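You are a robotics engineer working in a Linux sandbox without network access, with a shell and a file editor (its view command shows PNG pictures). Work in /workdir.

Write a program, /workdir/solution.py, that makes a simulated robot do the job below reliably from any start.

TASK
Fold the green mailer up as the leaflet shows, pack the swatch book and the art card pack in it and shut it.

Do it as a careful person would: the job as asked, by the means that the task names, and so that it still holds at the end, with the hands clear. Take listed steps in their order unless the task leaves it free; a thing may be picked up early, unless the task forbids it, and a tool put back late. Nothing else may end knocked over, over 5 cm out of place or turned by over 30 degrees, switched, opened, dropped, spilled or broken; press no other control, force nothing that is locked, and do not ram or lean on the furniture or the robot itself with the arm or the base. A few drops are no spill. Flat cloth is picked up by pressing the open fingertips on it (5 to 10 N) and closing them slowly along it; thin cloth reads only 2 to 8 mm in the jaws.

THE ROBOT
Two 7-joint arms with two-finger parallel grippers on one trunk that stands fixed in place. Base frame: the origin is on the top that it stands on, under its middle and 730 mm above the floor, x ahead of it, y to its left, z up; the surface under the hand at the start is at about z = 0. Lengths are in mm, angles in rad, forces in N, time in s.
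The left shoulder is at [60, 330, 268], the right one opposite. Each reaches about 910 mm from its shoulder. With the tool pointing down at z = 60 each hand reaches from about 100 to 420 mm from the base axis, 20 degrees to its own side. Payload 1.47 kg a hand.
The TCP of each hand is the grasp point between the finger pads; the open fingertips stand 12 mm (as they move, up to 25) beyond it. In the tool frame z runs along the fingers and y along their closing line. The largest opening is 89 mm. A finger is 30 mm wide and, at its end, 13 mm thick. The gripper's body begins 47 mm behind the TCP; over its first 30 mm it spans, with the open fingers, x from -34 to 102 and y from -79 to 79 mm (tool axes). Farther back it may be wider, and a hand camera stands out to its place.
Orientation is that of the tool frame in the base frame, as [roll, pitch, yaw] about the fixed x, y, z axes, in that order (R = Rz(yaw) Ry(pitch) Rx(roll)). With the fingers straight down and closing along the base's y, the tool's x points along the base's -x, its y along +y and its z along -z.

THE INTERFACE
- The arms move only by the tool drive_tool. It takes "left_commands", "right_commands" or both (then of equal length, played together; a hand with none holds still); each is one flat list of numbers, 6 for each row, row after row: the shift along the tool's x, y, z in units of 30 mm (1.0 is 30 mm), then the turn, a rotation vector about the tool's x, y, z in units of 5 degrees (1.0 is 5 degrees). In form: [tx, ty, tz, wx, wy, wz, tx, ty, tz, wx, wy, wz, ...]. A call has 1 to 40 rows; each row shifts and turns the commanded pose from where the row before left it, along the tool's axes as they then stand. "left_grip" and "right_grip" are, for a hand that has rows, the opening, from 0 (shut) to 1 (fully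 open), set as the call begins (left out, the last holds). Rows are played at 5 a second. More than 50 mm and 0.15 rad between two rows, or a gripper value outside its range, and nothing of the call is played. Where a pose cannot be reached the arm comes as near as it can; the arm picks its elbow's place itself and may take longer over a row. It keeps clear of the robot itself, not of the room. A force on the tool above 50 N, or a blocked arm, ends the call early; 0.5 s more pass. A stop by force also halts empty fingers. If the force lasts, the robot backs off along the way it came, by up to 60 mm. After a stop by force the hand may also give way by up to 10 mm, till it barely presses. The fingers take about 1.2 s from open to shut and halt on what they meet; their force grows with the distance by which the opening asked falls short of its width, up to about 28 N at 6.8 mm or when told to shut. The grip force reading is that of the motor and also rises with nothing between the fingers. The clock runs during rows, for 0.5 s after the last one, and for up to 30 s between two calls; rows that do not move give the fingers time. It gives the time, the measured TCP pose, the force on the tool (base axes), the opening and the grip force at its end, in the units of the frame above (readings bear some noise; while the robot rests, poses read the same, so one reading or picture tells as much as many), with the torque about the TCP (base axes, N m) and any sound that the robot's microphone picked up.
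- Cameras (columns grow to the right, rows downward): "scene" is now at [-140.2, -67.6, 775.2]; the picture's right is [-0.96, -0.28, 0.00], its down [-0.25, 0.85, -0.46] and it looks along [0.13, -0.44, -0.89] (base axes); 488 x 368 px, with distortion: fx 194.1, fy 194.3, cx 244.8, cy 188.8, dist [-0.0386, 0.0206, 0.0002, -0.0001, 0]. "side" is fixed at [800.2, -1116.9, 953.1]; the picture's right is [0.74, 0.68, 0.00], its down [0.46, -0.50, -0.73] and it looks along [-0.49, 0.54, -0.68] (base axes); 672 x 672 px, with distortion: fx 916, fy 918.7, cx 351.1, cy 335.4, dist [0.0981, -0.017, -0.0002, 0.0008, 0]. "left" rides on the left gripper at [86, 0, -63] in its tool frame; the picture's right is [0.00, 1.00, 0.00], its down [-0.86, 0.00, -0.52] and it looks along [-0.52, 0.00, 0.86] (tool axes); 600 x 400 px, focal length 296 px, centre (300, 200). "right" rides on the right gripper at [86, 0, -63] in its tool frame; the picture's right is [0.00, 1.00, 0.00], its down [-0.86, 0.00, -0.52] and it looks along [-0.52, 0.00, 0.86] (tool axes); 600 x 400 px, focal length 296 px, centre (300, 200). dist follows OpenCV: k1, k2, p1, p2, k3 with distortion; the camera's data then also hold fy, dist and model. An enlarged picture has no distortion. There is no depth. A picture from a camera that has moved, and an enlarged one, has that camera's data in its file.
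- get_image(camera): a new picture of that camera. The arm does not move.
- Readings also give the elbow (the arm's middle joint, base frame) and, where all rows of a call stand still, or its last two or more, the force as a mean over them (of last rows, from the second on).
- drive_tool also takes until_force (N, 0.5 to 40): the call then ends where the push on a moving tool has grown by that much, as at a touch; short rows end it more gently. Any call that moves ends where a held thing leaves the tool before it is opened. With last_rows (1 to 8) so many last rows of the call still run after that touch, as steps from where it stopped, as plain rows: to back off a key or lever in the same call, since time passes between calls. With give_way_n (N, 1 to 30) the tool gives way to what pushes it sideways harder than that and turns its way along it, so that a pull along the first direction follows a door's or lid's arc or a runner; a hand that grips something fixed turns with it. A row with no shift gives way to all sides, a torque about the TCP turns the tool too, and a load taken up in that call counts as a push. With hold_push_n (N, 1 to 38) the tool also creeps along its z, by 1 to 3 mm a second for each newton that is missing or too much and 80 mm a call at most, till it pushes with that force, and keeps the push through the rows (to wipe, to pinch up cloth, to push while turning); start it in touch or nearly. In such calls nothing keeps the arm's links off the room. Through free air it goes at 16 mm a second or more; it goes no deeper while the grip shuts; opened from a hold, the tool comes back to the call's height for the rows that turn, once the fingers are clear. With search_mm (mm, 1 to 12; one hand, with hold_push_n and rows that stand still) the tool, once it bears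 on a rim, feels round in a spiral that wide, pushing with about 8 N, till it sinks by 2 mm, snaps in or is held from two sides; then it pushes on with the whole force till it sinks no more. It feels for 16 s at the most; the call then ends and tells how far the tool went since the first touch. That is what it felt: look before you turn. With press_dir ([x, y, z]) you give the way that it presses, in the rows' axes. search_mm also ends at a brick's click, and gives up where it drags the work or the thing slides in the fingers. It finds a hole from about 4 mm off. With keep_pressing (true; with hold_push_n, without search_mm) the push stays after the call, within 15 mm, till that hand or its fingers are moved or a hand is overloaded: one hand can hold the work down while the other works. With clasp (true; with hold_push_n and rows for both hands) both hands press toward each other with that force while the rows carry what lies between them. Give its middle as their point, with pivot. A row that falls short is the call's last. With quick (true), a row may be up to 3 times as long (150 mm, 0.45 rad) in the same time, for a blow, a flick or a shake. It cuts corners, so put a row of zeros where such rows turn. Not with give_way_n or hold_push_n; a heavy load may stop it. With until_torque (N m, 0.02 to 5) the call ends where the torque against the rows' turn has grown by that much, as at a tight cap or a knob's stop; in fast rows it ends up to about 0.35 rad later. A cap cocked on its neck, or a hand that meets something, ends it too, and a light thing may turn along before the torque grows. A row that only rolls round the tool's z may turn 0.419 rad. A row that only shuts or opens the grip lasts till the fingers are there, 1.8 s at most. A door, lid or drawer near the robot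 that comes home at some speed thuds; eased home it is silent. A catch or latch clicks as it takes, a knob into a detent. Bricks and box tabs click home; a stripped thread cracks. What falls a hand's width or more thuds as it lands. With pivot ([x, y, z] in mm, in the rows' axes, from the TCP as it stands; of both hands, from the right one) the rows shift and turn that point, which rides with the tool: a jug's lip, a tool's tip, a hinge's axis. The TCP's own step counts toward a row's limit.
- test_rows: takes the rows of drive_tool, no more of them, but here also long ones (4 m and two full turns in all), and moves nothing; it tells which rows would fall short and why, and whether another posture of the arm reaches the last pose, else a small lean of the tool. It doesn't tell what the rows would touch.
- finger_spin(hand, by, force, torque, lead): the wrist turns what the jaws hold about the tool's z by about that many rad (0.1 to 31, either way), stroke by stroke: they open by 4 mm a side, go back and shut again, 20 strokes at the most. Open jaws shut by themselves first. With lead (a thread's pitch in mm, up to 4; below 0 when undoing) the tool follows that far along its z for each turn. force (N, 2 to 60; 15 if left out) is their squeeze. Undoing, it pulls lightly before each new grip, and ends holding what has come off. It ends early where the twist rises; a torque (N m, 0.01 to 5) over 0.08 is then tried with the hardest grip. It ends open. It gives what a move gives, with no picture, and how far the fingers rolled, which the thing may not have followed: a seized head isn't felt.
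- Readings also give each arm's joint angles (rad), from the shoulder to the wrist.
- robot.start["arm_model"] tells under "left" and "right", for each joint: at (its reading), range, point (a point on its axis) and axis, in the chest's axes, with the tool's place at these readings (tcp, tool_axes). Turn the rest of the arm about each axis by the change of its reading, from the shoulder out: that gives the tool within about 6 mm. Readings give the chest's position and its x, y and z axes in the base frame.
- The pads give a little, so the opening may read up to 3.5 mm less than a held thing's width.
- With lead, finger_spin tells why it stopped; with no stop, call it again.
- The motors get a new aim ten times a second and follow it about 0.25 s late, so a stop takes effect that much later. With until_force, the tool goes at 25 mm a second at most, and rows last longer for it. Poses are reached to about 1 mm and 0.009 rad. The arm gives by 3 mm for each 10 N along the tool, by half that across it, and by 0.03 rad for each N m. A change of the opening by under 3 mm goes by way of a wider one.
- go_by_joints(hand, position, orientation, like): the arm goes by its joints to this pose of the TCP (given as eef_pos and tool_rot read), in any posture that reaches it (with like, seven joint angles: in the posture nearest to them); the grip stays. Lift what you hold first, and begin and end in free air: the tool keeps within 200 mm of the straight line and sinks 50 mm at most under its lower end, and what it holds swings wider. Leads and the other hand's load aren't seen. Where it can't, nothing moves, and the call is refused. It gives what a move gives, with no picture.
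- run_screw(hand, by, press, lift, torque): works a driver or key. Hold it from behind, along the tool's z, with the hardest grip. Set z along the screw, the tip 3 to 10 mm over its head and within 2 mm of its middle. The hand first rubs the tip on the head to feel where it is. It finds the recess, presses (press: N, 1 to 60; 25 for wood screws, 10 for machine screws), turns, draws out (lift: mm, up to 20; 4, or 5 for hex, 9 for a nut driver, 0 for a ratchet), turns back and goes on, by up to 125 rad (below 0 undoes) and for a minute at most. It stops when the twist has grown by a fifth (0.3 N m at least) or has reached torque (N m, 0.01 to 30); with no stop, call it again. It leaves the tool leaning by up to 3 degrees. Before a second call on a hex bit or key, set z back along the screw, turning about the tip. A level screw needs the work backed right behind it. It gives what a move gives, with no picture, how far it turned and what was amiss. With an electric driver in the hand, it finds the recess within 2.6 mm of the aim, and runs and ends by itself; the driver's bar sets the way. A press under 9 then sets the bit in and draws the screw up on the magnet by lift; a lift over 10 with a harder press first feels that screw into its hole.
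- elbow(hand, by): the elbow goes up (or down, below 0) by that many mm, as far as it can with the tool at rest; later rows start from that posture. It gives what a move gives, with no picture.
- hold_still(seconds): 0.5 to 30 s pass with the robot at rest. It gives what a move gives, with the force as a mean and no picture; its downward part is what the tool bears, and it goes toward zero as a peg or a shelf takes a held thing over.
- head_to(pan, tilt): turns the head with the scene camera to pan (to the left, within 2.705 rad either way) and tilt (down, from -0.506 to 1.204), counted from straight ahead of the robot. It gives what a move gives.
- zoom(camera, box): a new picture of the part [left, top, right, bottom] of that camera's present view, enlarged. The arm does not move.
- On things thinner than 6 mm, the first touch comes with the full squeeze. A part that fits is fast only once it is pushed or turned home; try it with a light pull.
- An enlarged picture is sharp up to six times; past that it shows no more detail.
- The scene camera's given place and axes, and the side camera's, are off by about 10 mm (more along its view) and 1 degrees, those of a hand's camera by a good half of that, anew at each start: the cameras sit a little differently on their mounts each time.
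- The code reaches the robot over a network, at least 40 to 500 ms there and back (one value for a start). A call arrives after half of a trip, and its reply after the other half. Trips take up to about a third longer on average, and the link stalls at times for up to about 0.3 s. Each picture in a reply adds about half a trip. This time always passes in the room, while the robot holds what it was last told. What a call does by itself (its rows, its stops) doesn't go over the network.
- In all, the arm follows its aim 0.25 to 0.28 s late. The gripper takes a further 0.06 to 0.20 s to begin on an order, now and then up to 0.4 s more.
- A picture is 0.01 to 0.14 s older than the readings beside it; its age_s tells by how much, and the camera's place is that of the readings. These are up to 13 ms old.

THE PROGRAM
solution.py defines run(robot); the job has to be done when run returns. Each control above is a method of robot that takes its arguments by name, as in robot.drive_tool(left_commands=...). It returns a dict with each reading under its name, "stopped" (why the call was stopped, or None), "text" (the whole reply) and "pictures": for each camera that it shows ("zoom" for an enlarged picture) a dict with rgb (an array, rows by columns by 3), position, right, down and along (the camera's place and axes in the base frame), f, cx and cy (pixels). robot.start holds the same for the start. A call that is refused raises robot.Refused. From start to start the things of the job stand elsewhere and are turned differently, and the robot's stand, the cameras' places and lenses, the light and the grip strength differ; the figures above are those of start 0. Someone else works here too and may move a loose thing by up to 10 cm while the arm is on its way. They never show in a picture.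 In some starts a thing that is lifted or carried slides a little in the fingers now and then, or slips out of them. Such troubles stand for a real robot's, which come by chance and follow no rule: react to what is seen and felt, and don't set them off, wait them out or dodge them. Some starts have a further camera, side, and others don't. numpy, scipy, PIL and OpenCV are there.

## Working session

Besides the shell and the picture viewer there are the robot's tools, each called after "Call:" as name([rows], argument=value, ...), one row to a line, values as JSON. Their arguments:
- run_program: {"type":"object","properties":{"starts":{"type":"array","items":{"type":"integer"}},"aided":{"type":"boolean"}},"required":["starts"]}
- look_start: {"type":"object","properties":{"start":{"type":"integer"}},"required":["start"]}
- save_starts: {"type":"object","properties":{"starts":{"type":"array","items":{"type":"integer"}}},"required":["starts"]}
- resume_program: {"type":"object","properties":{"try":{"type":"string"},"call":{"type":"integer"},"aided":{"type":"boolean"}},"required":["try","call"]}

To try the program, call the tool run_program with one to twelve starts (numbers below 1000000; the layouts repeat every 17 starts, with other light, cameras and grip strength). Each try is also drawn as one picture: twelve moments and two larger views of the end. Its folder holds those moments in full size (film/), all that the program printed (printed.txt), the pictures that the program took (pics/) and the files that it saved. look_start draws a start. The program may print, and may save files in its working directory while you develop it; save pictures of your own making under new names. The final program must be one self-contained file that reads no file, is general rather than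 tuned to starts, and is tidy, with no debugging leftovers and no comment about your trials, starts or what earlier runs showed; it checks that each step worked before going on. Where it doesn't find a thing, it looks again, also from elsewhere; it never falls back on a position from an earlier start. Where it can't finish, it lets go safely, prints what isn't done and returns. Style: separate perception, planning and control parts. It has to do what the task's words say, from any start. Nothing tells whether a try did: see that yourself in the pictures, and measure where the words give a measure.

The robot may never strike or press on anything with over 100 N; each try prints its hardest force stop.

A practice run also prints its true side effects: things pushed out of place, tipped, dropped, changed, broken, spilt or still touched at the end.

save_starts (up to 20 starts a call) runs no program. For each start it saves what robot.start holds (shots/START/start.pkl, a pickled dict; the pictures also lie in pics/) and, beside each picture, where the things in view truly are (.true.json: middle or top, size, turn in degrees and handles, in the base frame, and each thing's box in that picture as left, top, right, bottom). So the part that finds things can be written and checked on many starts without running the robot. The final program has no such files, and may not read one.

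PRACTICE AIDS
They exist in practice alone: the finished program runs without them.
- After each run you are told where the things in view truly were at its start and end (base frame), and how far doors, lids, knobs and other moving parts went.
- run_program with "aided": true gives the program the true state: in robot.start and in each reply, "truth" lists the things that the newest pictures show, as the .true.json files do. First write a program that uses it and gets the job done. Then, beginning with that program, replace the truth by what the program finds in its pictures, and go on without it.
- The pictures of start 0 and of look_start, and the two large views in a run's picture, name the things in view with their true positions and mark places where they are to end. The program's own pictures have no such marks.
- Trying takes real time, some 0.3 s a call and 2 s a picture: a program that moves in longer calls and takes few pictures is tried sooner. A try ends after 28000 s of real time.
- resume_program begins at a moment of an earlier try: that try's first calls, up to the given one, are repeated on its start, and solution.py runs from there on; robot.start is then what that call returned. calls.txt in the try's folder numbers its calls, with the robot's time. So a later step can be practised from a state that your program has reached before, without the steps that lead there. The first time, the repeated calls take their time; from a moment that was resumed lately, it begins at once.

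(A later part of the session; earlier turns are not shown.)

```bash
cd /workdir && ls && wc -l src/*.py && cat mk && cat src/32_ways.py
```

```text
L.py
dev.py
dv
ev.py
exp.py
lg
lib0.py
lib1.py
lib2.py
lib3.py
lib4.py
lib5.py
lib6.py
mk
model.py
mont.py
pics
pr
runs
s1.py
seq.py
shots
solution.py
src
src_076
src_083
start0
sw.py
t1.py
t2.py
t3.py
t4.py
t5.py
t6.py
t7.py
t8.py
tab.py
v
   122 src/00_geometry.py
   216 src/10_models.py
   106 src/20_views.py
   245 src/22_mailer_sight.py
   145 src/24_item_sight.py
   242 src/30_postures.py
   320 src/32_ways.py
   213 src/34_layout.py
   165 src/40_body.py
   159 src/42_sight.py
   171 src/44_hands.py
   385 src/50_steps.py
    36 src/60_job.py
  2525 total
cat src/*.py "$@" > solution.py
# ======================================================================================
# Planning: the ways of the hands on the mailer
# ======================================================================================
# Ways are laid out in the mailer's frame with the left hand at work and the right one
# holding, and are mirrored for the other side. Card springs back to a little over half
# of the angle that it was bent to, so each crease is bent far past the angle it is to keep.

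FINGERTIP = np.array([0, 0, TIP])
CAMERA_EDGE, FAR_EDGE = FINGERTIP + 16 * X, FINGERTIP - 16 * X
FRONT_CREASE, BACK_CREASE = np.array([0, -HALF_DEPTH, 0]), np.array([0, HALF_DEPTH, 0])
WALL = -FRONT_EDGE - HALF_DEPTH


@dataclass
class Stroke:
    """One move: its way, the mm of each row, the opening set at its start and rows of rest at its end."""
    way: list
    step: float = 30
    opening: float = None
    rest: int = 0


def hand_axes(camera, toward=0, by=0):
    """Fingers down, with the camera toward one heading and the wrist leaning toward another."""
    return turn(heading(toward + 90), by) @ axes_from(-Z, heading(camera - 90))


def rising(direction, angle):
    return direction * np.cos(np.radians(angle)) + Z * np.sin(np.radians(angle))


def backed(tool, distance):
    return moved(tool, -distance * tool[:3, 2])


def mirrored(tool, side):
    return np.diag([side, 1, 1, 1]) @ tool @ np.diag([1, side, 1, 1])


def laid_out(strokes, frame, side):
    return [replace(stroke, way=[frame @ mirrored(tool, side) for tool in stroke.way]) for stroke in strokes]


def whole_way(strokes):
    return [tool for stroke in strokes for tool in stroke.way]


def station(x, y, yaw, side):
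    return flat_pose(x, side * y, 90 + side * (yaw - 90))


def pressing(point, camera, toward=0, by=0):
    return placed(hand_axes(camera, toward, by), point, FINGERTIP)


BASE_PRESS = pressing((-27, 34, CARD), 190, 180, 14)
BACK_PRESS = pressing((62, 88, CARD), 90, 90, 12)
FLAP_PRESS = pressing((-192, -14, CARD), 180, -90, 19)
RIM_PRESS = pressing((84, 0, 66), -90, -90, 10)
LID_PRESS = pressing((0, -38, 68), 0)


def wall_grip(along, height, lean):
    """A grip on the front wall from its edge, in the frame of the flat blank."""
    return placed(axes_from(turn(Z, -lean) @ Y, Z), FRONT_CREASE + (along, -height, CARD / 2), FINGERTIP)


SWING_GRIP, HOLDING_GRIP = wall_grip(-55, 22, 5), wall_grip(-48, 24, 7)


def held(frame, angle, grip):
    """The pose of the hand that holds the front wall at this angle."""
    return frame @ panel_frame("front", {"front": angle}) @ grip


def over_wall(tool, frame):
    """The way from a grip on the front wall up into free air."""
    return [backed(tool, 48), moved(backed(tool, 85), -30 * frame[:3, 1])]


def at_front_edge(gap, height=0):
    return placed(hand_axes(90), (22, FRONT_EDGE - gap, height), CAMERA_EDGE)


def front_lift(is_flat):
    """Rubs the front wall up by its edge if it lies flat, gets under it and pushes it over."""
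    def pushing(offset, aside=0):
        return placed(hand_axes(90, 0, 12 * aside), FRONT_CREASE + offset + (44 + 18 * aside) * X, CAMERA_EDGE)

    rub = [placed(hand_axes(90), FRONT_CREASE + 22 * X + 50 * rising(-Y, a) + (3 * a / 38 - 3) * Z, CAMERA_EDGE)
           for a in (0, 9, 18, 28, 38)]
    under = [pushing(np.array([0, -out, up])) for out, up in
             ((68, 25), (66, 2), (54, 2), (52, 12), (49, 20), (44, 28), (37, 34))]
    arc = [pushing(38 * rising(-Y, a) + 1.5 * rising(-Y, a - 90) + 1.5 * Z, 1) for a in np.linspace(90, 150, 6)]
    clear = moved(arc[0], -25 * Y)
    rubbing = [Stroke(rub[:1]), Stroke(rub[1:], 12), Stroke([moved(rub[-1], -18 * Y)])] if is_flat else []
    return rubbing + [Stroke(under[:2]), Stroke(under[2:] + [pushing(np.array([0, -20, 38]), 0.5)] + arc, 12),
                      Stroke(arc[::-1] + [clear, moved(clear, 70 * Z)], 20)]


def front_push(angle):
    """Pushes a front wall that stands at this angle over again."""
    def pushing(offset):
        return pressing(FRONT_CREASE + offset + (22, -16, 0), 50)

    edge = WALL * rising(-Y, angle)
    outside = pushing(edge - 9 * Y - 14 * Z)
    arc = [pushing(42 * rising(-Y, a) + 1.5 * rising(-Y, a - 90) + 1.5 * Z) for a in (90, 110, 125, 135, 150)]
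    return [Stroke([moved(outside, 60 * Z), outside], opening=0), Stroke(arc, 10),
            Stroke(arc[::-1] + [pushing(np.array([0, -24, 48])), pushing(np.array([0, -28, 110]))], 20)]


def base_swing(grip):
    """For the holding hand: swings the base up about the pinned back wall, half way back, and down."""
    def swung(angle, wall):
        return held(inv(panel_frame("back", {"back": angle})), wall - angle, grip)

    up = [swung(a, 90 - a / 8) for a in range(0, 81, 10)]
    down = [swung(a, 90) for a in (30, 15, 0)] + [swung(0, a) for a in (104, 85)]
    return [Stroke(up, 15), Stroke(up[7:4:-1] + [swung(42, 85)], 20), Stroke(down, 20)]


def off_back_wall():
    return [Stroke([moved(BACK_PRESS, shift) for shift in ((0, 0, 25), (60, 0, 50), (170, -110, 150))])]


def back_push(folds):
    """Gets behind the tuck flap, stands the lid up and pushes the back wall over.

    The fingers lean back where they cross the lid's crease, in which their edge would catch.
    Gives the strokes up to the hard part, the single poses of that part, and the way out."""
    def pushing(radius, angle, drop=0, lean=0):
        aside = np.interp(angle, (35, 55, 110, 138), (-10, 20, 20, 0))
        point = BACK_CREASE + (aside, 0, 1.5 - drop) + radius * rising(Y, angle) + 2 * rising(Y, angle - 90)
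        return placed(hand_axes(90, 90, lean), point, FAR_EDGE)

    edge = apply(panel_frame("tuck", folds), (0, TUCK_EDGE, 0)) - BACK_CREASE
    first = min(np.degrees(np.arctan2(edge[2], edge[1])) - 2, 78)
    behind = moved(pushing(222, first, 35), 12 * Y)
    upright_lid = [pushing(220, a, 35) for a in np.linspace(first, 85, 6)]
    slide_down = [pushing(170, 100, 0, 10), pushing(120, 110, 0, 14), pushing(76, 118, 0, 24)]
    onto_wall = [pushing(68, 125, 0, 28), pushing(58, 129, 0, 26), pushing(55, 138, 0, 10), pushing(55, 148, 4)]
    hard = [pushing(55, 152 + 2 * k, 6 + k) for k in range(5)]
    ease = [pushing(55, a, 0, lean) for a, lean in ((140, 0), (125, 8), (110, 14), (95, 18))] + [pushing(60, 70, 0, 18)]
    over = [pushing(120, 70, 0, 15), pushing(200, 72, 0, 10), pushing(260, 72), moved(pushing(260, 72), -150 * Y)]
    return ([Stroke([moved(behind, 80 * Z), behind], opening=0), Stroke(upright_lid + slide_down, 15),
             Stroke(onto_wall, 4)],
            [Stroke(hard, 4)], [Stroke(ease, 12), Stroke(over, 20)])


def against_ear(wall, wall_angle, angle, axes, radius, height):
    """Shut fingers against the outer face of a wall's left ear."""
    name = sided(f"{wall} ear", 1)
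    frame = panel_frame(name, {wall: wall_angle, name: angle})
    outward, card = -frame[:3, 2], apply(frame, PANELS[name].samples(5))
    spot = apply(frame, (EAR_CREASE + radius, np.sign(PANELS[wall].hinge[1]) * (HALF_DEPTH + height), 0))
    tool = placed(axes, spot + 45 * outward, FINGERTIP)
    for _ in range(6):
        tool = moved(tool, -outward * (block_distance(apply(inv(tool), card), hand_blocks(0)).min() - CARD / 2))
    return tool


def back_ear_push(give):
    """Follows the back wall as it gives by this angle under the push."""
    way = []
    for angle in np.linspace(-42, 172, 15):
        camera, toward, by, radius, height = (np.interp(angle, (0, 80, 130), values) for values in (
            (0, -35, -52), (-8, -45, -57), (34, 33, 34), (46, 35, 31), (20, 30, 36)))
        wall_angle = 84 - np.interp(angle, (100, 172), (0, give))
        way.append(against_ear("back", wall_angle, angle, hand_axes(camera, toward, by), radius, height))
    return [Stroke([moved(way[0], (35, 0, 70)), moved(way[0], (20, 0, 15)), way[0]], opening=0),
            Stroke(way[1:-3], 12), Stroke(way[-3:], 8), Stroke(way[:6:-1] + [moved(way[7], (45, 0, 50))], 20)]


def front_ear_push(wall_angle):
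    way = []
    for angle in np.linspace(-15, 172, 13):
        toward, by, radius = (np.interp(angle, (0, 90, 170), values)
                              for values in ((-90, -60, -20), (8, 10, 10), (33, 33, 28)))
        way.append(against_ear("front", wall_angle, angle, hand_axes(0, toward, by), radius, 24))
    return [Stroke([moved(way[0], (10, 0, 70)), way[0]], opening=0),
            Stroke(way[1:-3], 12), Stroke(way[-3:], 8), Stroke(way[:5:-1] + [moved(way[6], (25, 0, 70))], 20)]


def astride(x, z, opening, lean=0):
    """Fingers astride the left wall and leaning outward, with the inner fingertip at (x, z)."""
    return placed(turn(Y, lean) @ hand_axes(-90, -90, 12), (x, -4, z), (0, opening / 2, tip_length(opening)))


def under_flap(angle, out=0):
    """Shut fingers under the end of the left side flap."""
    axes = turn(X, np.interp(angle, (20, 70), (0, 12))) @ hand_axes(-90, 0, np.interp(angle, (15, 45), (28, 0)))
    return placed(axes, np.array([HALF_LENGTH + out, -4, 1.5]) + 127 * rising(X, angle), (0, 13, TIP - 26))


def flap_lift():
    """Waits beside the flat side flap; gets under it; stands it up and lets it spring back."""
    beside, after = under_flap(15, 28), under_flap(30, 15)
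    return ([Stroke([moved(beside, 70 * Z), beside], opening=0)], [Stroke([under_flap(16)], 12)],
            [Stroke([under_flap(a) for a in np.linspace(22, 92, 8)], 12),
             Stroke([under_flap(70), under_flap(50), after, moved(after, 80 * Z)], 20)])


def back_nudge():
    """Pushes the lid's wing forward. Only with the back wall upright does its ear fit under the side's rim."""
    behind, ahead = (pressing((117, y, 122), -30, -60, 16) for y in (120, 60))
    return [Stroke([moved(behind, (45, -60, 30)), moved(behind, 45 * X), behind], opening=0), Stroke([ahead], 8),
            Stroke([moved(ahead, 30 * Y)], 4), Stroke([moved(ahead, (45, 30, 0)), moved(ahead, (70, -20, 30))])]


def side_roll(folds):
    """Takes the left side from these folds to upright, and rolls its end in over the ears.

    The inner finger bends the end down close to the rim, which forces the rim flat and the ears under it.
    The fingers close while they rise, so that the tabs slide over the base, and then draw them into the slots."""
    def closing(*stages):
        return [Stroke([astride(x, z, gap, lean)], 4, opening, rest) for x, z, gap, lean, opening, rest in stages]

    wipe = closing((58, 70, 38, 30, 38, 2), (70, 67, 23, 30, 22, 2), (70.5, 53, 21, 22, None, 0), (70, 40, 21, 10, None, 0))
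    pinch = closing((64, 18, 28, 0, 28, 2), (70, 15, 21, 0, 19, 2), (79, 22, 11, 0, 0, 4), (80, 17, 10, 0, None, 1),
                    (70, 17, 30, 0, 30, 3)) + [Stroke([backed(astride(70, 17, 30), 75)])]
    outer = folds[sided("outer", 1)]
    if outer > 75:
        return [Stroke([astride(50, 90, 46)], opening=46, rest=3), Stroke([astride(50, 18, 46)], 12)] + pinch
    if folds[sided("inner", 1)] > 25:
        up = [Stroke([astride(100, 160, 86, 36), astride(92, 95, 86, 36)], opening=86),
              Stroke([astride(22, 95, 86, 36)], 8), Stroke([astride(46, 78, 52, 30)], 6, 52, 3)]
    else:
        first = under_flap(max(outer - 20, 16), 12)
        up = [Stroke([moved(first, 70 * Z), first], opening=0),
              Stroke([under_flap(a) for a in np.linspace(max(outer - 10, 22), 90, 6)], 12),
              Stroke([astride(115, 104, 0)]), Stroke([astride(104, 104, 60)], opening=60, rest=3),
              Stroke([astride(72, 104, 60, 10), astride(54, 90, 60, 22), astride(46, 73, 60, 30)], 10)]
    return up + wipe + pinch


def tipped(frame, side, far_side_flat):
    """The mailer tipped so that a finger fits under the edge of one side flap."""
    heel = 133 if far_side_flat else 92
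    return frame @ turn_about(-side * heel * X, -side * Y, np.degrees(43 / (heel + FLAP_EDGE)))


def tuck_roll(folds):
    """Takes the tuck flap by its side and rolls it over."""
    def gripping(angle, lid):
        grip = placed(axes_from(-X, Z), (52, TUCK_CREASE + 33, CARD / 2), FINGERTIP)
        return panel_frame("tuck", {"back": folds["back"], "lid": lid, "tuck": angle}) @ grip

    way = [gripping(a, np.interp(a, (folds["tuck"], 100), (folds["lid"], -15)))
           for a in np.linspace(folds["tuck"], 125, 7)]
    ease = [gripping(100, -10), gripping(69, -10)]
    return [Stroke([moved(way[0], (70, 0, 15))], opening=54, rest=2), Stroke(way[:1]),
            Stroke(way[:1], opening=0, rest=6), Stroke(way[1:], 12), Stroke(ease),
            Stroke(ease[-1:], opening=27, rest=4), Stroke([moved(ease[-1], 90 * X)])]


def wing_fold(folds):
    """Pushes the lid's wing round from the side, which draws the back wall upright; then pinches it to the lid."""
    def beside(before, inward, opening):
        axes = axes_from(-heading(18), -Z)
        point = (WING_CREASE - inward, LID_CREASE + 55, CARD / 2 + before)
        return panel_frame("lid", {"back": 90, "lid": folds["lid"]}) @ placed(axes, point, (0, 0, tip_length(opening)))

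    push = [beside(before, inward, 0) for before, inward in (
        (-42, -75), (-42, -28), (-14, -28), (6, -28), (20, -26), (30, -14), (34, 0), (32, 14), (28, 22))]
    out = [beside(before, inward, 0) for before, inward in ((34, 0), (34, -25), (30, -48))]
    squeeze = [Stroke([beside(before, inward, opening)], 6, opening, 2) for before, inward, opening in (
        (9, 0, 44), (10, 24, 40), (7, 30, 26), (2, 32, 11.5))]
    return [Stroke([moved(push[0], 40 * Z), push[0]], opening=0), Stroke(push[1:], 10), Stroke(out),
            Stroke([beside(9, -42, 44)], opening=44, rest=4), *squeeze,
            Stroke([beside(9, 30, 44), beside(9, -50, 44)], 10, 44)]


def on_lid(lid, depth, across, opening):
    """One fingertip on the lid, this far from the tuck flap's crease, and the other one before it."""
    axes = axes_from(np.cross(across, X), across)
    point = apply(panel_frame("lid", {"back": 90, "lid": lid}), (0, TUCK_CREASE - depth, 0))
    return placed(axes, point, (0, opening / 2, tip_length(opening)))


def spanning(lid, tuck, depth=37, down=37):
    """The pose and the opening that put one fingertip on the lid and the other on the tuck flap."""
    folds = {"back": 90, "lid": lid, "tuck": tuck}
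    span = (apply(panel_frame("lid", folds), (0, TUCK_CREASE - depth, 0))
            - apply(panel_frame("tuck", folds), (0, TUCK_CREASE + down, 0)))
    return on_lid(lid, depth, unit(span), norm(span)), norm(span)


def lid_swing(folds):
    """Takes lid and tuck flap between the fingers and swings them down.

    On an upright lid the fingers are pushed down over the flap. On a leaning one that would shove the box away,
    so there they close on it."""
    def from_above(lid, before, depth, opening):
        point = (0, TUCK_CREASE - depth, CARD / 2 + before)
        frame = panel_frame("lid", {"back": np.interp(lid, (0, 20), (88, 90)), "lid": lid})
        return frame @ placed(axes_from(-Y, -Z), point, (0, 0, tip_length(opening)))

    now = folds["back"] + folds["lid"] - 88
    if now < 25:
        take = [Stroke([from_above(now, 9, -45, 44)], opening=44, rest=4)]
        take += [Stroke([from_above(now, before, depth, opening)], 6, opening, 2)
                 for before, depth, opening in ((9, 0, 44), (11, 18, 40), (13, 27, 30))]
    else:
        stages = [spanning(now - 2, tuck) for tuck in np.linspace(min(folds["tuck"], 85), 135, 7)]
        take = [Stroke([backed(stages[0][0], 55)], opening=stages[0][1], rest=4)]
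        take += [Stroke([tool], 6, opening, 1) for tool, opening in stages]
    swing = [from_above(10, 13, 28, 30)] * (now < 10) + [spanning(lid, 135)[0] for lid in (24, 35, 46, 57) if lid > now]
    return take + [Stroke(swing + [spanning(64, 135)[0]], 8)]


def lid_home():
    """Lowers the tuck flap behind the front wall, lets it spring against that, and pushes the lid home."""
    spread = [spanning(71, 135), spanning(70, 120, 35, 32), spanning(71, 102, 32, 27),
              (on_lid(72, 27, rising(Y, 12), 56), 56), (on_lid(73, 25, Y, 66), 66)]
    home = [on_lid(lid, 22, rising(Y, -4), 66) for lid in (78, 84, 90, 94)]
    return [*(Stroke([tool], 6, opening) for tool, opening in spread), Stroke(home, 6),
            Stroke([moved(home[-1], 14 * Z)], 3), Stroke([moved(home[-1], 80 * Z)])]
```

```bash
cd /workdir && cat src/50_steps.py src/60_job.py
```

```text
# ======================================================================================
# Control: the steps of the job
# ======================================================================================

class Packer:
    """Each step starts from what is seen, ends with the free hands on their perches, and looks at its result."""

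    def __init__(self, robot):
        self.body = Body(robot)
        self.sight = Sight(self.body)
        self.hands = Hands(self.body, self.sight)
        self.side, self.spoilt, self.packings = 1, [], 0

    @property
    def mailer(self):
        return self.sight.mailer

    def lay(self, strokes, side):
        return laid_out(strokes, self.mailer.frame, side)

    def at(self, tool, side):
        return self.mailer.frame @ mirrored(tool, side)

    def perch_hands(self):
        for arm in sorted(ARM_NAME, key=lambda arm: arm * self.body.tool(arm)[1, 3]):
            if arm != self.hands.holder:
                self.hands.perch(arm)

    def review(self, folds=None, frame=None, drift=6):
        """Perches the free hands and looks, with these folds and this place expected."""
        self.sight.expect(folds or {}, frame)
        self.perch_hands()
        self.sight.observe(drift)
        if self.hands.holder:
            self.hands.learn_hold(self.mailer.frame)

    def let_go(self):
        """Sets down what is carried, and takes both hands away from the work."""
        body, hands = self.body, self.hands
        for arm in sorted(ARM_NAME, key=lambda arm: arm == hands.holder):
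            if ITEM_SIZE[1] - 6 < body.opening(arm) < ITEM_SIZE[1] + 4 and body.read(arm, "finger_force") > 5:
                with suppress(Trouble):
                    body.touch(arm, (20 - body.tool(arm)[2, 3]) * Z, 4)
            if body.tool(arm)[2, 3] < 260:
                hands.withdraw(arm)
        self.perch_hands()

    def recover(self, folds):
        """After trouble: frees both hands and looks at how things stand."""
        self.let_go()
        if self.mailer:
            self.review({fold: self.mailer.folds[fold] for fold in folds}, drift=40)
            self.search()

    def demand(self, fold, low, high=180):
        if not low <= self.mailer.folds[fold] <= high:
            raise Trouble(f"the {fold} panel stands at {self.mailer.folds[fold]:.0f} degrees")

    # ---- making room -----------------------------------------------------------------

    def views_from(self, arm, tool, places=()):
        """Enlarged pictures of some places and a whole one, taken with the hand at a pose."""
        self.hands.enter(arm, [tool])
        whole = self.body.look(ARM_NAME[arm])
        views = [self.body.zoom(ARM_NAME[arm], np.array(place, float), 170) for place in places] + [whole]
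        self.hands.perch(arm)
        return views

    def search(self):
        """Looks for what is missing: from the head and the perches first, then from elsewhere."""
        sight = self.sight
        if not sight.missing:
            return
        self.perch_hands()
        views = sight.table_views()
        sight.find_missing(views)
        first = 1 if self.mailer and self.mailer.centre[1] > 0 else -1
        for k, arm in product((0, 1), (first, -first)):
            if sight.missing:
                tool, place = lookouts(arm)[k]
                views = self.views_from(arm, tool, [place]) + (views if "mailer" in sight.missing else [])
                sight.find_missing(views)
        if sight.missing:
            raise Trouble(f"the {' and the '.join(sorted(sight.missing))} cannot be seen")

    def make_room(self):
        self.side, moves = plan_parking(self.mailer, self.sight.items)
        for name, spot in moves:
            self.carry_item(name, [spot, spot @ flat_pose(0, 0, 180)], into_box=False)

    def centre_blank(self):
        for _ in range(25):
            if is_at_station(self.mailer):
                return
            arm, way, frame = self.hands.best_way(drag_options(self.mailer.frame, self.sight.item_points()))
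            self.hands.approach(arm, way, 0)
            if self.hands.land(arm, way[1]):
                self.body.shift(arm, -2 * Z)
                self.body.shift(arm, (way[2] - way[1])[:3, 3], step=12)
            self.hands.lift_off(arm)
            self.review(frame=frame, drift=40)
        raise Trouble("the blank does not follow the fingers")

    def calibrate(self):
        views = self.sight.mailer_views() + [self.views_from(arm, crosswise_look(arm))[0] for arm in ARM_NAME]
        if not self.sight.calibrate(views, self.mailer):
            raise Trouble("the pictures of the blank do not agree")

    # ---- the long walls --------------------------------------------------------------

    def feel_front_edge(self, arm, level):
        """Slides a finger along the table to the flat front wall. Tells how far from where it was seen it is felt."""
        inward = self.mailer.frame[:3, 1]
        for gap in (-3, -6, -9, -12):
            self.body.move(arm, moved(self.at(at_front_edge(gap), arm), level), 3)
            if -self.body.force(arm) @ inward > 4:
                return (self.body.tool(arm) - self.at(at_front_edge(0), arm))[:3, 3] @ inward * inward
        raise Trouble("the finger did not meet the edge of the front wall")

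    def raise_front_wall(self):
        hands, body = self.hands, self.body
        self.centre_blank()
        side = arm = 1 if self.mailer.yaw > 90 else -1
        seat, spot = self.at(at_front_edge(7), side), self.at(BASE_PRESS, side)
        hands.enter(-arm, [moved(spot, 60 * Z), spot] + lifted_off(-arm, spot), 0)
        hands.approach(arm, [moved(seat, 70 * Z), seat] + whole_way(self.lay(front_lift(True), side)), 0)
        hands.land(arm, seat, 2, depth=2)
        level = (body.tool(arm)[2, 3] - seat[2, 3]) * Z
        hands.press(-arm, spot, 32)
        is_flat = self.mailer.folds["front"] < 10
        felt = self.feel_front_edge(arm, level) if is_flat else 0
        hands.play(arm, laid_out(front_lift(is_flat), moved(self.mailer.frame, level + felt), side))
        hands.lift_off(-arm)
        self.review({"front": 76})
        self.demand("front", 62)

    def crease_back_wall(self):
        hands, side = self.hands, self.side
        if self.mailer.folds["back"] > 18:
            return
        if self.mailer.folds["front"] < 58:
            self.raise_front_wall()
        goal = station(*SWING_STATION, side)
        hands.take_wall(-side, self.mailer, SWING_GRIP, whole_way(laid_out(base_swing(SWING_GRIP), goal, side)))
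        hands.carry(goal, 90)
        self.review({"front": 90}, goal)
        spot = self.at(BACK_PRESS, side)
        up, halfway, down = self.lay(base_swing(mirrored(hands.grip, side)), side)
        hands.enter(side, [moved(spot, 60 * Z), spot] + whole_way(self.lay(off_back_wall(), side)), 0)
        hands.press(side, spot, 20)
        hands.play(-side, [up, halfway])
        hands.play(side, self.lay(off_back_wall(), side))
        hands.play(-side, [down])
        hands.leave_wall()
        self.review({"front": 43, "back": 31}, hands.place @ flat_pose(0, 16, 0), drift=10)
        self.demand("back", 18)

    def stand_walls(self):
        hands, side = self.hands, self.side
        spot = self.at(FLAP_PRESS, side)
        hands.approach(-side, low_approach(-side, spot), 0)
        self.body.move(-side, low_approach(-side, spot)[:3])
        hands.press(-side, spot, 28)
        if self.mailer.folds["back"] < 76:
            easy, hard, out = (self.lay(part, side) for part in back_push(self.mailer.folds))
            hands.enter(side, whole_way(easy + hard + out), 0)
            hands.play(side, easy)
            for tool in whole_way(hard):
                self.body.move(side, tool, 4)
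                if self.body.force(side)[2] > 34:
                    break
            hands.play(side, out)
            self.sight.expect({"back": 85, "lid": 3, sided("back ear", side): 0, sided("back ear", -side): -18})
        strokes = self.lay(front_push(self.mailer.folds["front"]), side)
        hands.enter(side, whole_way(strokes), 0)
        hands.play(side, strokes)
        self.body.move(-side, low_approach(-side, spot)[2::-1])
        self.review({"front": 76}, drift=10)
        self.demand("back", 73)
        self.demand("front", 66)

    # ---- the sides -------------------------------------------------------------------

    def hold_at(self, place, side, wall=88):
        """Has the hand opposite to a side hold the mailer at a station."""
        hands, goal = self.hands, station(*place, side)
        if hands.holder == side:
            self.put_down(MAIN_STATION, side)
        if hands.holder is None:
            rolling = station(*SIDE_STATION, side)
            ahead = [held(frame, angle, mirrored(HOLDING_GRIP, side)) for frame, angle in (
                (goal, wall), (goal, 80), (rolling, 88), (tipped(rolling, side, True), 88), (rolling, 88),
                (station(*MAIN_STATION, side), 88))]
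            hands.take_wall(-side, self.mailer, HOLDING_GRIP, ahead)
        elif apart(hands.place, goal) < 6 and hands.wall == wall:
            return
        hands.carry(goal, wall)
        self.review({"front": wall}, goal)

    def put_down(self, place, side):
        goal = station(*place, side)
        self.hands.carry(goal, 87)
        self.hands.leave_wall()
        self.review({"front": 84}, goal)

    def is_locked(self, side):
        return self.mailer.folds[sided("outer", side)] > 75

    def fold_ears(self, side):
        hands, first = self.hands, not self.is_locked(-side)
        back_ear, front_ear = sided("back ear", side), sided("front ear", side)
        self.hold_at(EAR_STATION, side, 104 if first else 86)
        wall = 80 if first else 84
        back, front = self.lay(back_ear_push(23 if first else 0), side), self.lay(front_ear_push(wall), side)
        hands.enter(side, whole_way(back + front), 0)
        hands.play(side, back)
        hands.carry(hands.place, wall)
        hands.play(side, front)
        hands.carry(hands.place, 88)
        self.review({"front": 88, back_ear: 89, front_ear: 89})
        self.demand(back_ear, 72)
        self.demand(front_ear, 72)

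    def raise_flap(self, side):
        hands = self.hands
        self.hold_at(SIDE_STATION, side)
        beside, under, lift = (self.lay(part, side) for part in flap_lift())
        place = hands.place
        hands.enter(side, whole_way(beside + under + lift), 0)
        hands.play(side, beside)
        hands.carry(tipped(place, side, not self.is_locked(-side)))
        hands.play(side, under)
        hands.carry(place)
        hands.play(side, lift)
        self.review({sided("outer", side): 40})
        self.demand(sided("outer", side), 22)

    def roll_side(self, side):
        hands, clicks = self.hands, self.body.clicks
        self.hold_at(SIDE_STATION, side)
        as_left = {sided(name, 1): self.mailer.folds[sided(name, side)] for name in SIDE_PANELS}
        strokes = self.lay(([] if self.is_locked(-side) else back_nudge()) + side_roll(as_left), side)
        rim = self.at(RIM_PRESS, side)
        hands.enter(side, whole_way(strokes) + [rim], strokes[0].opening)
        hands.play(side, strokes)
        hands.land(side, rim)
        hands.bear_down(side, 28, 5)
        self.body.move(side, moved(rim, 60 * Z))
        locked = self.body.clicks >= clicks + 2
        self.review({sided(name, side): a for name, a in zip(SIDE_PANELS, (90, 88, 92) if locked else (48, 33, 68))})
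        self.demand(sided("outer", side), 78)
        if not locked:
            raise Trouble("the tabs did not click into their slots")
        self.sight.settle({sided(name, side): 90 for name in EARS + SIDE_PANELS})

    # ---- the things ------------------------------------------------------------------

    def pick_up(self, name, grasp, later):
        """Looks at the thing again on the way down, and closes the fingers on it."""
        body, sight, arm = self.body, self.sight, grasp.arm
        self.spoilt.append(grasp)
        self.hands.enter(arm, low_approach(arm, grasp.pick(sight.items[name])) + later, grasp.opening)
        sight.look_at_item(name, arm)
        body.move(arm, low_approach(arm, grasp.pick(sight.items[name]))[1:3], opening=grasp.opening)
        sight.look_at_item(name, arm)
        if body.move(arm, low_approach(arm, grasp.pick(sight.items[name]))[2:], 5, until_force=8):
            raise Trouble(f"a finger met something beside the {name}")
        body.grip(arm, 0)
        if abs(body.opening(arm) - ITEM_SIZE[1]) > 6:
            raise Trouble(f"the fingers did not close on the {name}")

    def set_down(self, name, grasp, goal):
        """Lowers the held thing till it stands at its goal; if it meets something before, lifts it and looks again."""
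        body, arm = self.body, grasp.arm
        height = body.aim[arm][2, 3]
        for _ in range(3):
            put = goal @ self.sight.look_at_held(name, arm, grasp.holding())
            body.move(arm, raised(put, height), 12, loaded=True)
            body.move(arm, moved(put, -4 * Z), 4, loaded=True, until_force=4)
            if body.tool(arm)[2, 3] < put[2, 3] + 9:
                return put
            body.move(arm, raised(put, height), 12, loaded=True)
        raise Trouble(f"the {name} does not go down to its place")

    def carry_item(self, name, goals, into_box):
        body, sight = self.body, self.sight
        grasp, goal = plan_carrying(sight.items[name], goals, into_box, sight.obstacles(name),
                                    self.hands.quality, self.spoilt)
        arm, put = grasp.arm, goal @ grasp.holding()
        self.pick_up(name, grasp, carrying_way(grasp.pick(sight.items[name]), put, into_box)
                     + [put] + way_off(arm, put, into_box))
        self.spoilt.clear()
        if into_box:
            sight.confirm()
        sight.missing.add(name)
        body.move(arm, carrying_way(body.aim[arm], put, into_box), 20, loaded=True)
        put = self.set_down(name, grasp, goal)
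        body.grip(arm, ITEM_SIZE[1] + (5 if into_box else 14))
        sight.items[name] = goal
        sight.missing.remove(name)
        body.move(arm, way_off(arm, put, into_box))
        if not into_box:
            sight.look_at_item(name, arm)
        self.hands.perch(arm)

    def pack(self, name):
        """Puts a thing in the box. If it comes to lie badly it is set anew, but only twice for that reason."""
        sight = self.sight

        def will_do(frame):
            return lies_well(frame, not sight.packed) or self.packings > 2 and is_in_box(frame)

        if self.hands.holder:
            self.put_down(MAIN_STATION, self.side)
        if not will_do(inv(self.mailer.frame) @ sight.items[name]):
            self.packings += 1
            self.carry_item(name, [self.mailer.frame @ place_in_box(sight.packed)], into_box=True)
            self.review()
        in_box = sight.look_in_box(name)
        if not will_do(in_box):
            raise Trouble(f"the {name} lies badly in the box")
        sight.packed[name], self.packings = in_box, 0
        del sight.items[name]

    # ---- the lid ---------------------------------------------------------------------

    def fold_tuck(self, side):
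        self.hold_at(LID_STATION, side, 87)
        self.hands.work(side, self.lay(tuck_roll(self.mailer.folds), side))
        self.review({"tuck": 63})
        self.demand("tuck", 50)

    def fold_wing(self, side):
        self.hold_at(LID_STATION, side, 87)
        self.hands.work(side, self.lay(wing_fold(self.mailer.folds), side))
        self.review({sided("wing", side): 91})
        self.demand(sided("wing", side), 84)

    def shut_lid(self, side):
        if self.hands.holder:
            self.put_down(SHUT_STATION, side)
        swing = self.lay(lid_swing(self.mailer.folds), side)
        self.hands.approach(side, whole_way(swing + self.lay(lid_home(), side)), swing[0].opening)
        self.hands.play(side, swing)
        self.sight.follow({"back": 90, "lid": 61, "tuck": 135}, 20)
        self.hands.play(side, self.lay(lid_home(), side))
        self.review({"back": 90, "lid": 82, "tuck": 90}, drift=15)
        self.demand("lid", 74)

    def press_lid(self, side):
        spot = self.at(LID_PRESS, side)
        self.hands.approach(side, [moved(spot, 60 * Z), spot] + lifted_off(side, spot), 0)
        self.body.move(side, moved(spot, 30 * Z))
        self.body.touch(side, -40 * Z, 5)
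        self.hands.bear_down(side, 25, 10)
        self.body.call("hold_still", seconds=5)
        self.body.shift(side, 14 * Z, step=0.7)
        self.hands.lift_off(side, 60)
        self.review({"lid": 88})
        self.demand("lid", 83)

    def steps(self):
        """What each step is for, how it is done, and which folds it may change."""
        yield "find the mailer and the things", self.search, []
        yield "put the things aside", self.make_room, []
        yield "bring the blank before the robot", self.centre_blank, []
        yield "check the cameras on the blank", self.calibrate, []
        yield "raise the front wall", self.raise_front_wall, ["front"]
        yield "crease the back wall", self.crease_back_wall, ["front", "back"]
        yield "stand the long walls up", self.stand_walls, ["front", "back"]
        side = self.side
        for each in (side, -side):
            ears, flap = ([sided(name, each) for name in names] for names in (EARS, SIDE_PANELS))
            yield f"fold the {ARM_NAME[each]} ears in", partial(self.fold_ears, each), ["front", "back", *ears]
            yield f"raise the {ARM_NAME[each]} side flap", partial(self.raise_flap, each), ["front", *flap]
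            yield f"roll the {ARM_NAME[each]} side in", partial(self.roll_side, each), ["front", "back", *flap]
        for name in ITEMS:
            yield f"pack the {name}", partial(self.pack, name), []
        yield "fold the tuck flap", partial(self.fold_tuck, side), ["lid", "tuck"]
        for each in (side, -side):
            yield f"fold the {ARM_NAME[each]} wing", partial(self.fold_wing, each), [sided("wing", each)]
        yield "shut the lid", partial(self.shut_lid, side), ["lid", "tuck"]
        yield "press the lid home", partial(self.press_lid, side), ["lid"]


# ======================================================================================
# The job
# ======================================================================================

TRIES = 6


def attempt(packer, name, action, folds):
    """Tries a step, and again after a fresh look at the folds that it may have changed. Tells whether it worked."""
    for tried in range(TRIES):
        try:
            if tried:
                packer.recover(folds)
            action()
            return True
        except Trouble as trouble:
            print(f"Trying to {name}: {trouble}.")
    return False


def do_job(packer):
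    steps = packer.steps()
    for name, action, folds in steps:
        if not attempt(packer, name, action, folds):
            print("Not done:", "; ".join([name] + [step[0] for step in steps]) + ".")
            return
    print("The mailer is folded, packed and shut.")


def run(robot):
    packer = Packer(robot)
    try:
        do_job(packer)
    finally:
        with suppress(Trouble):
            packer.let_go()
```

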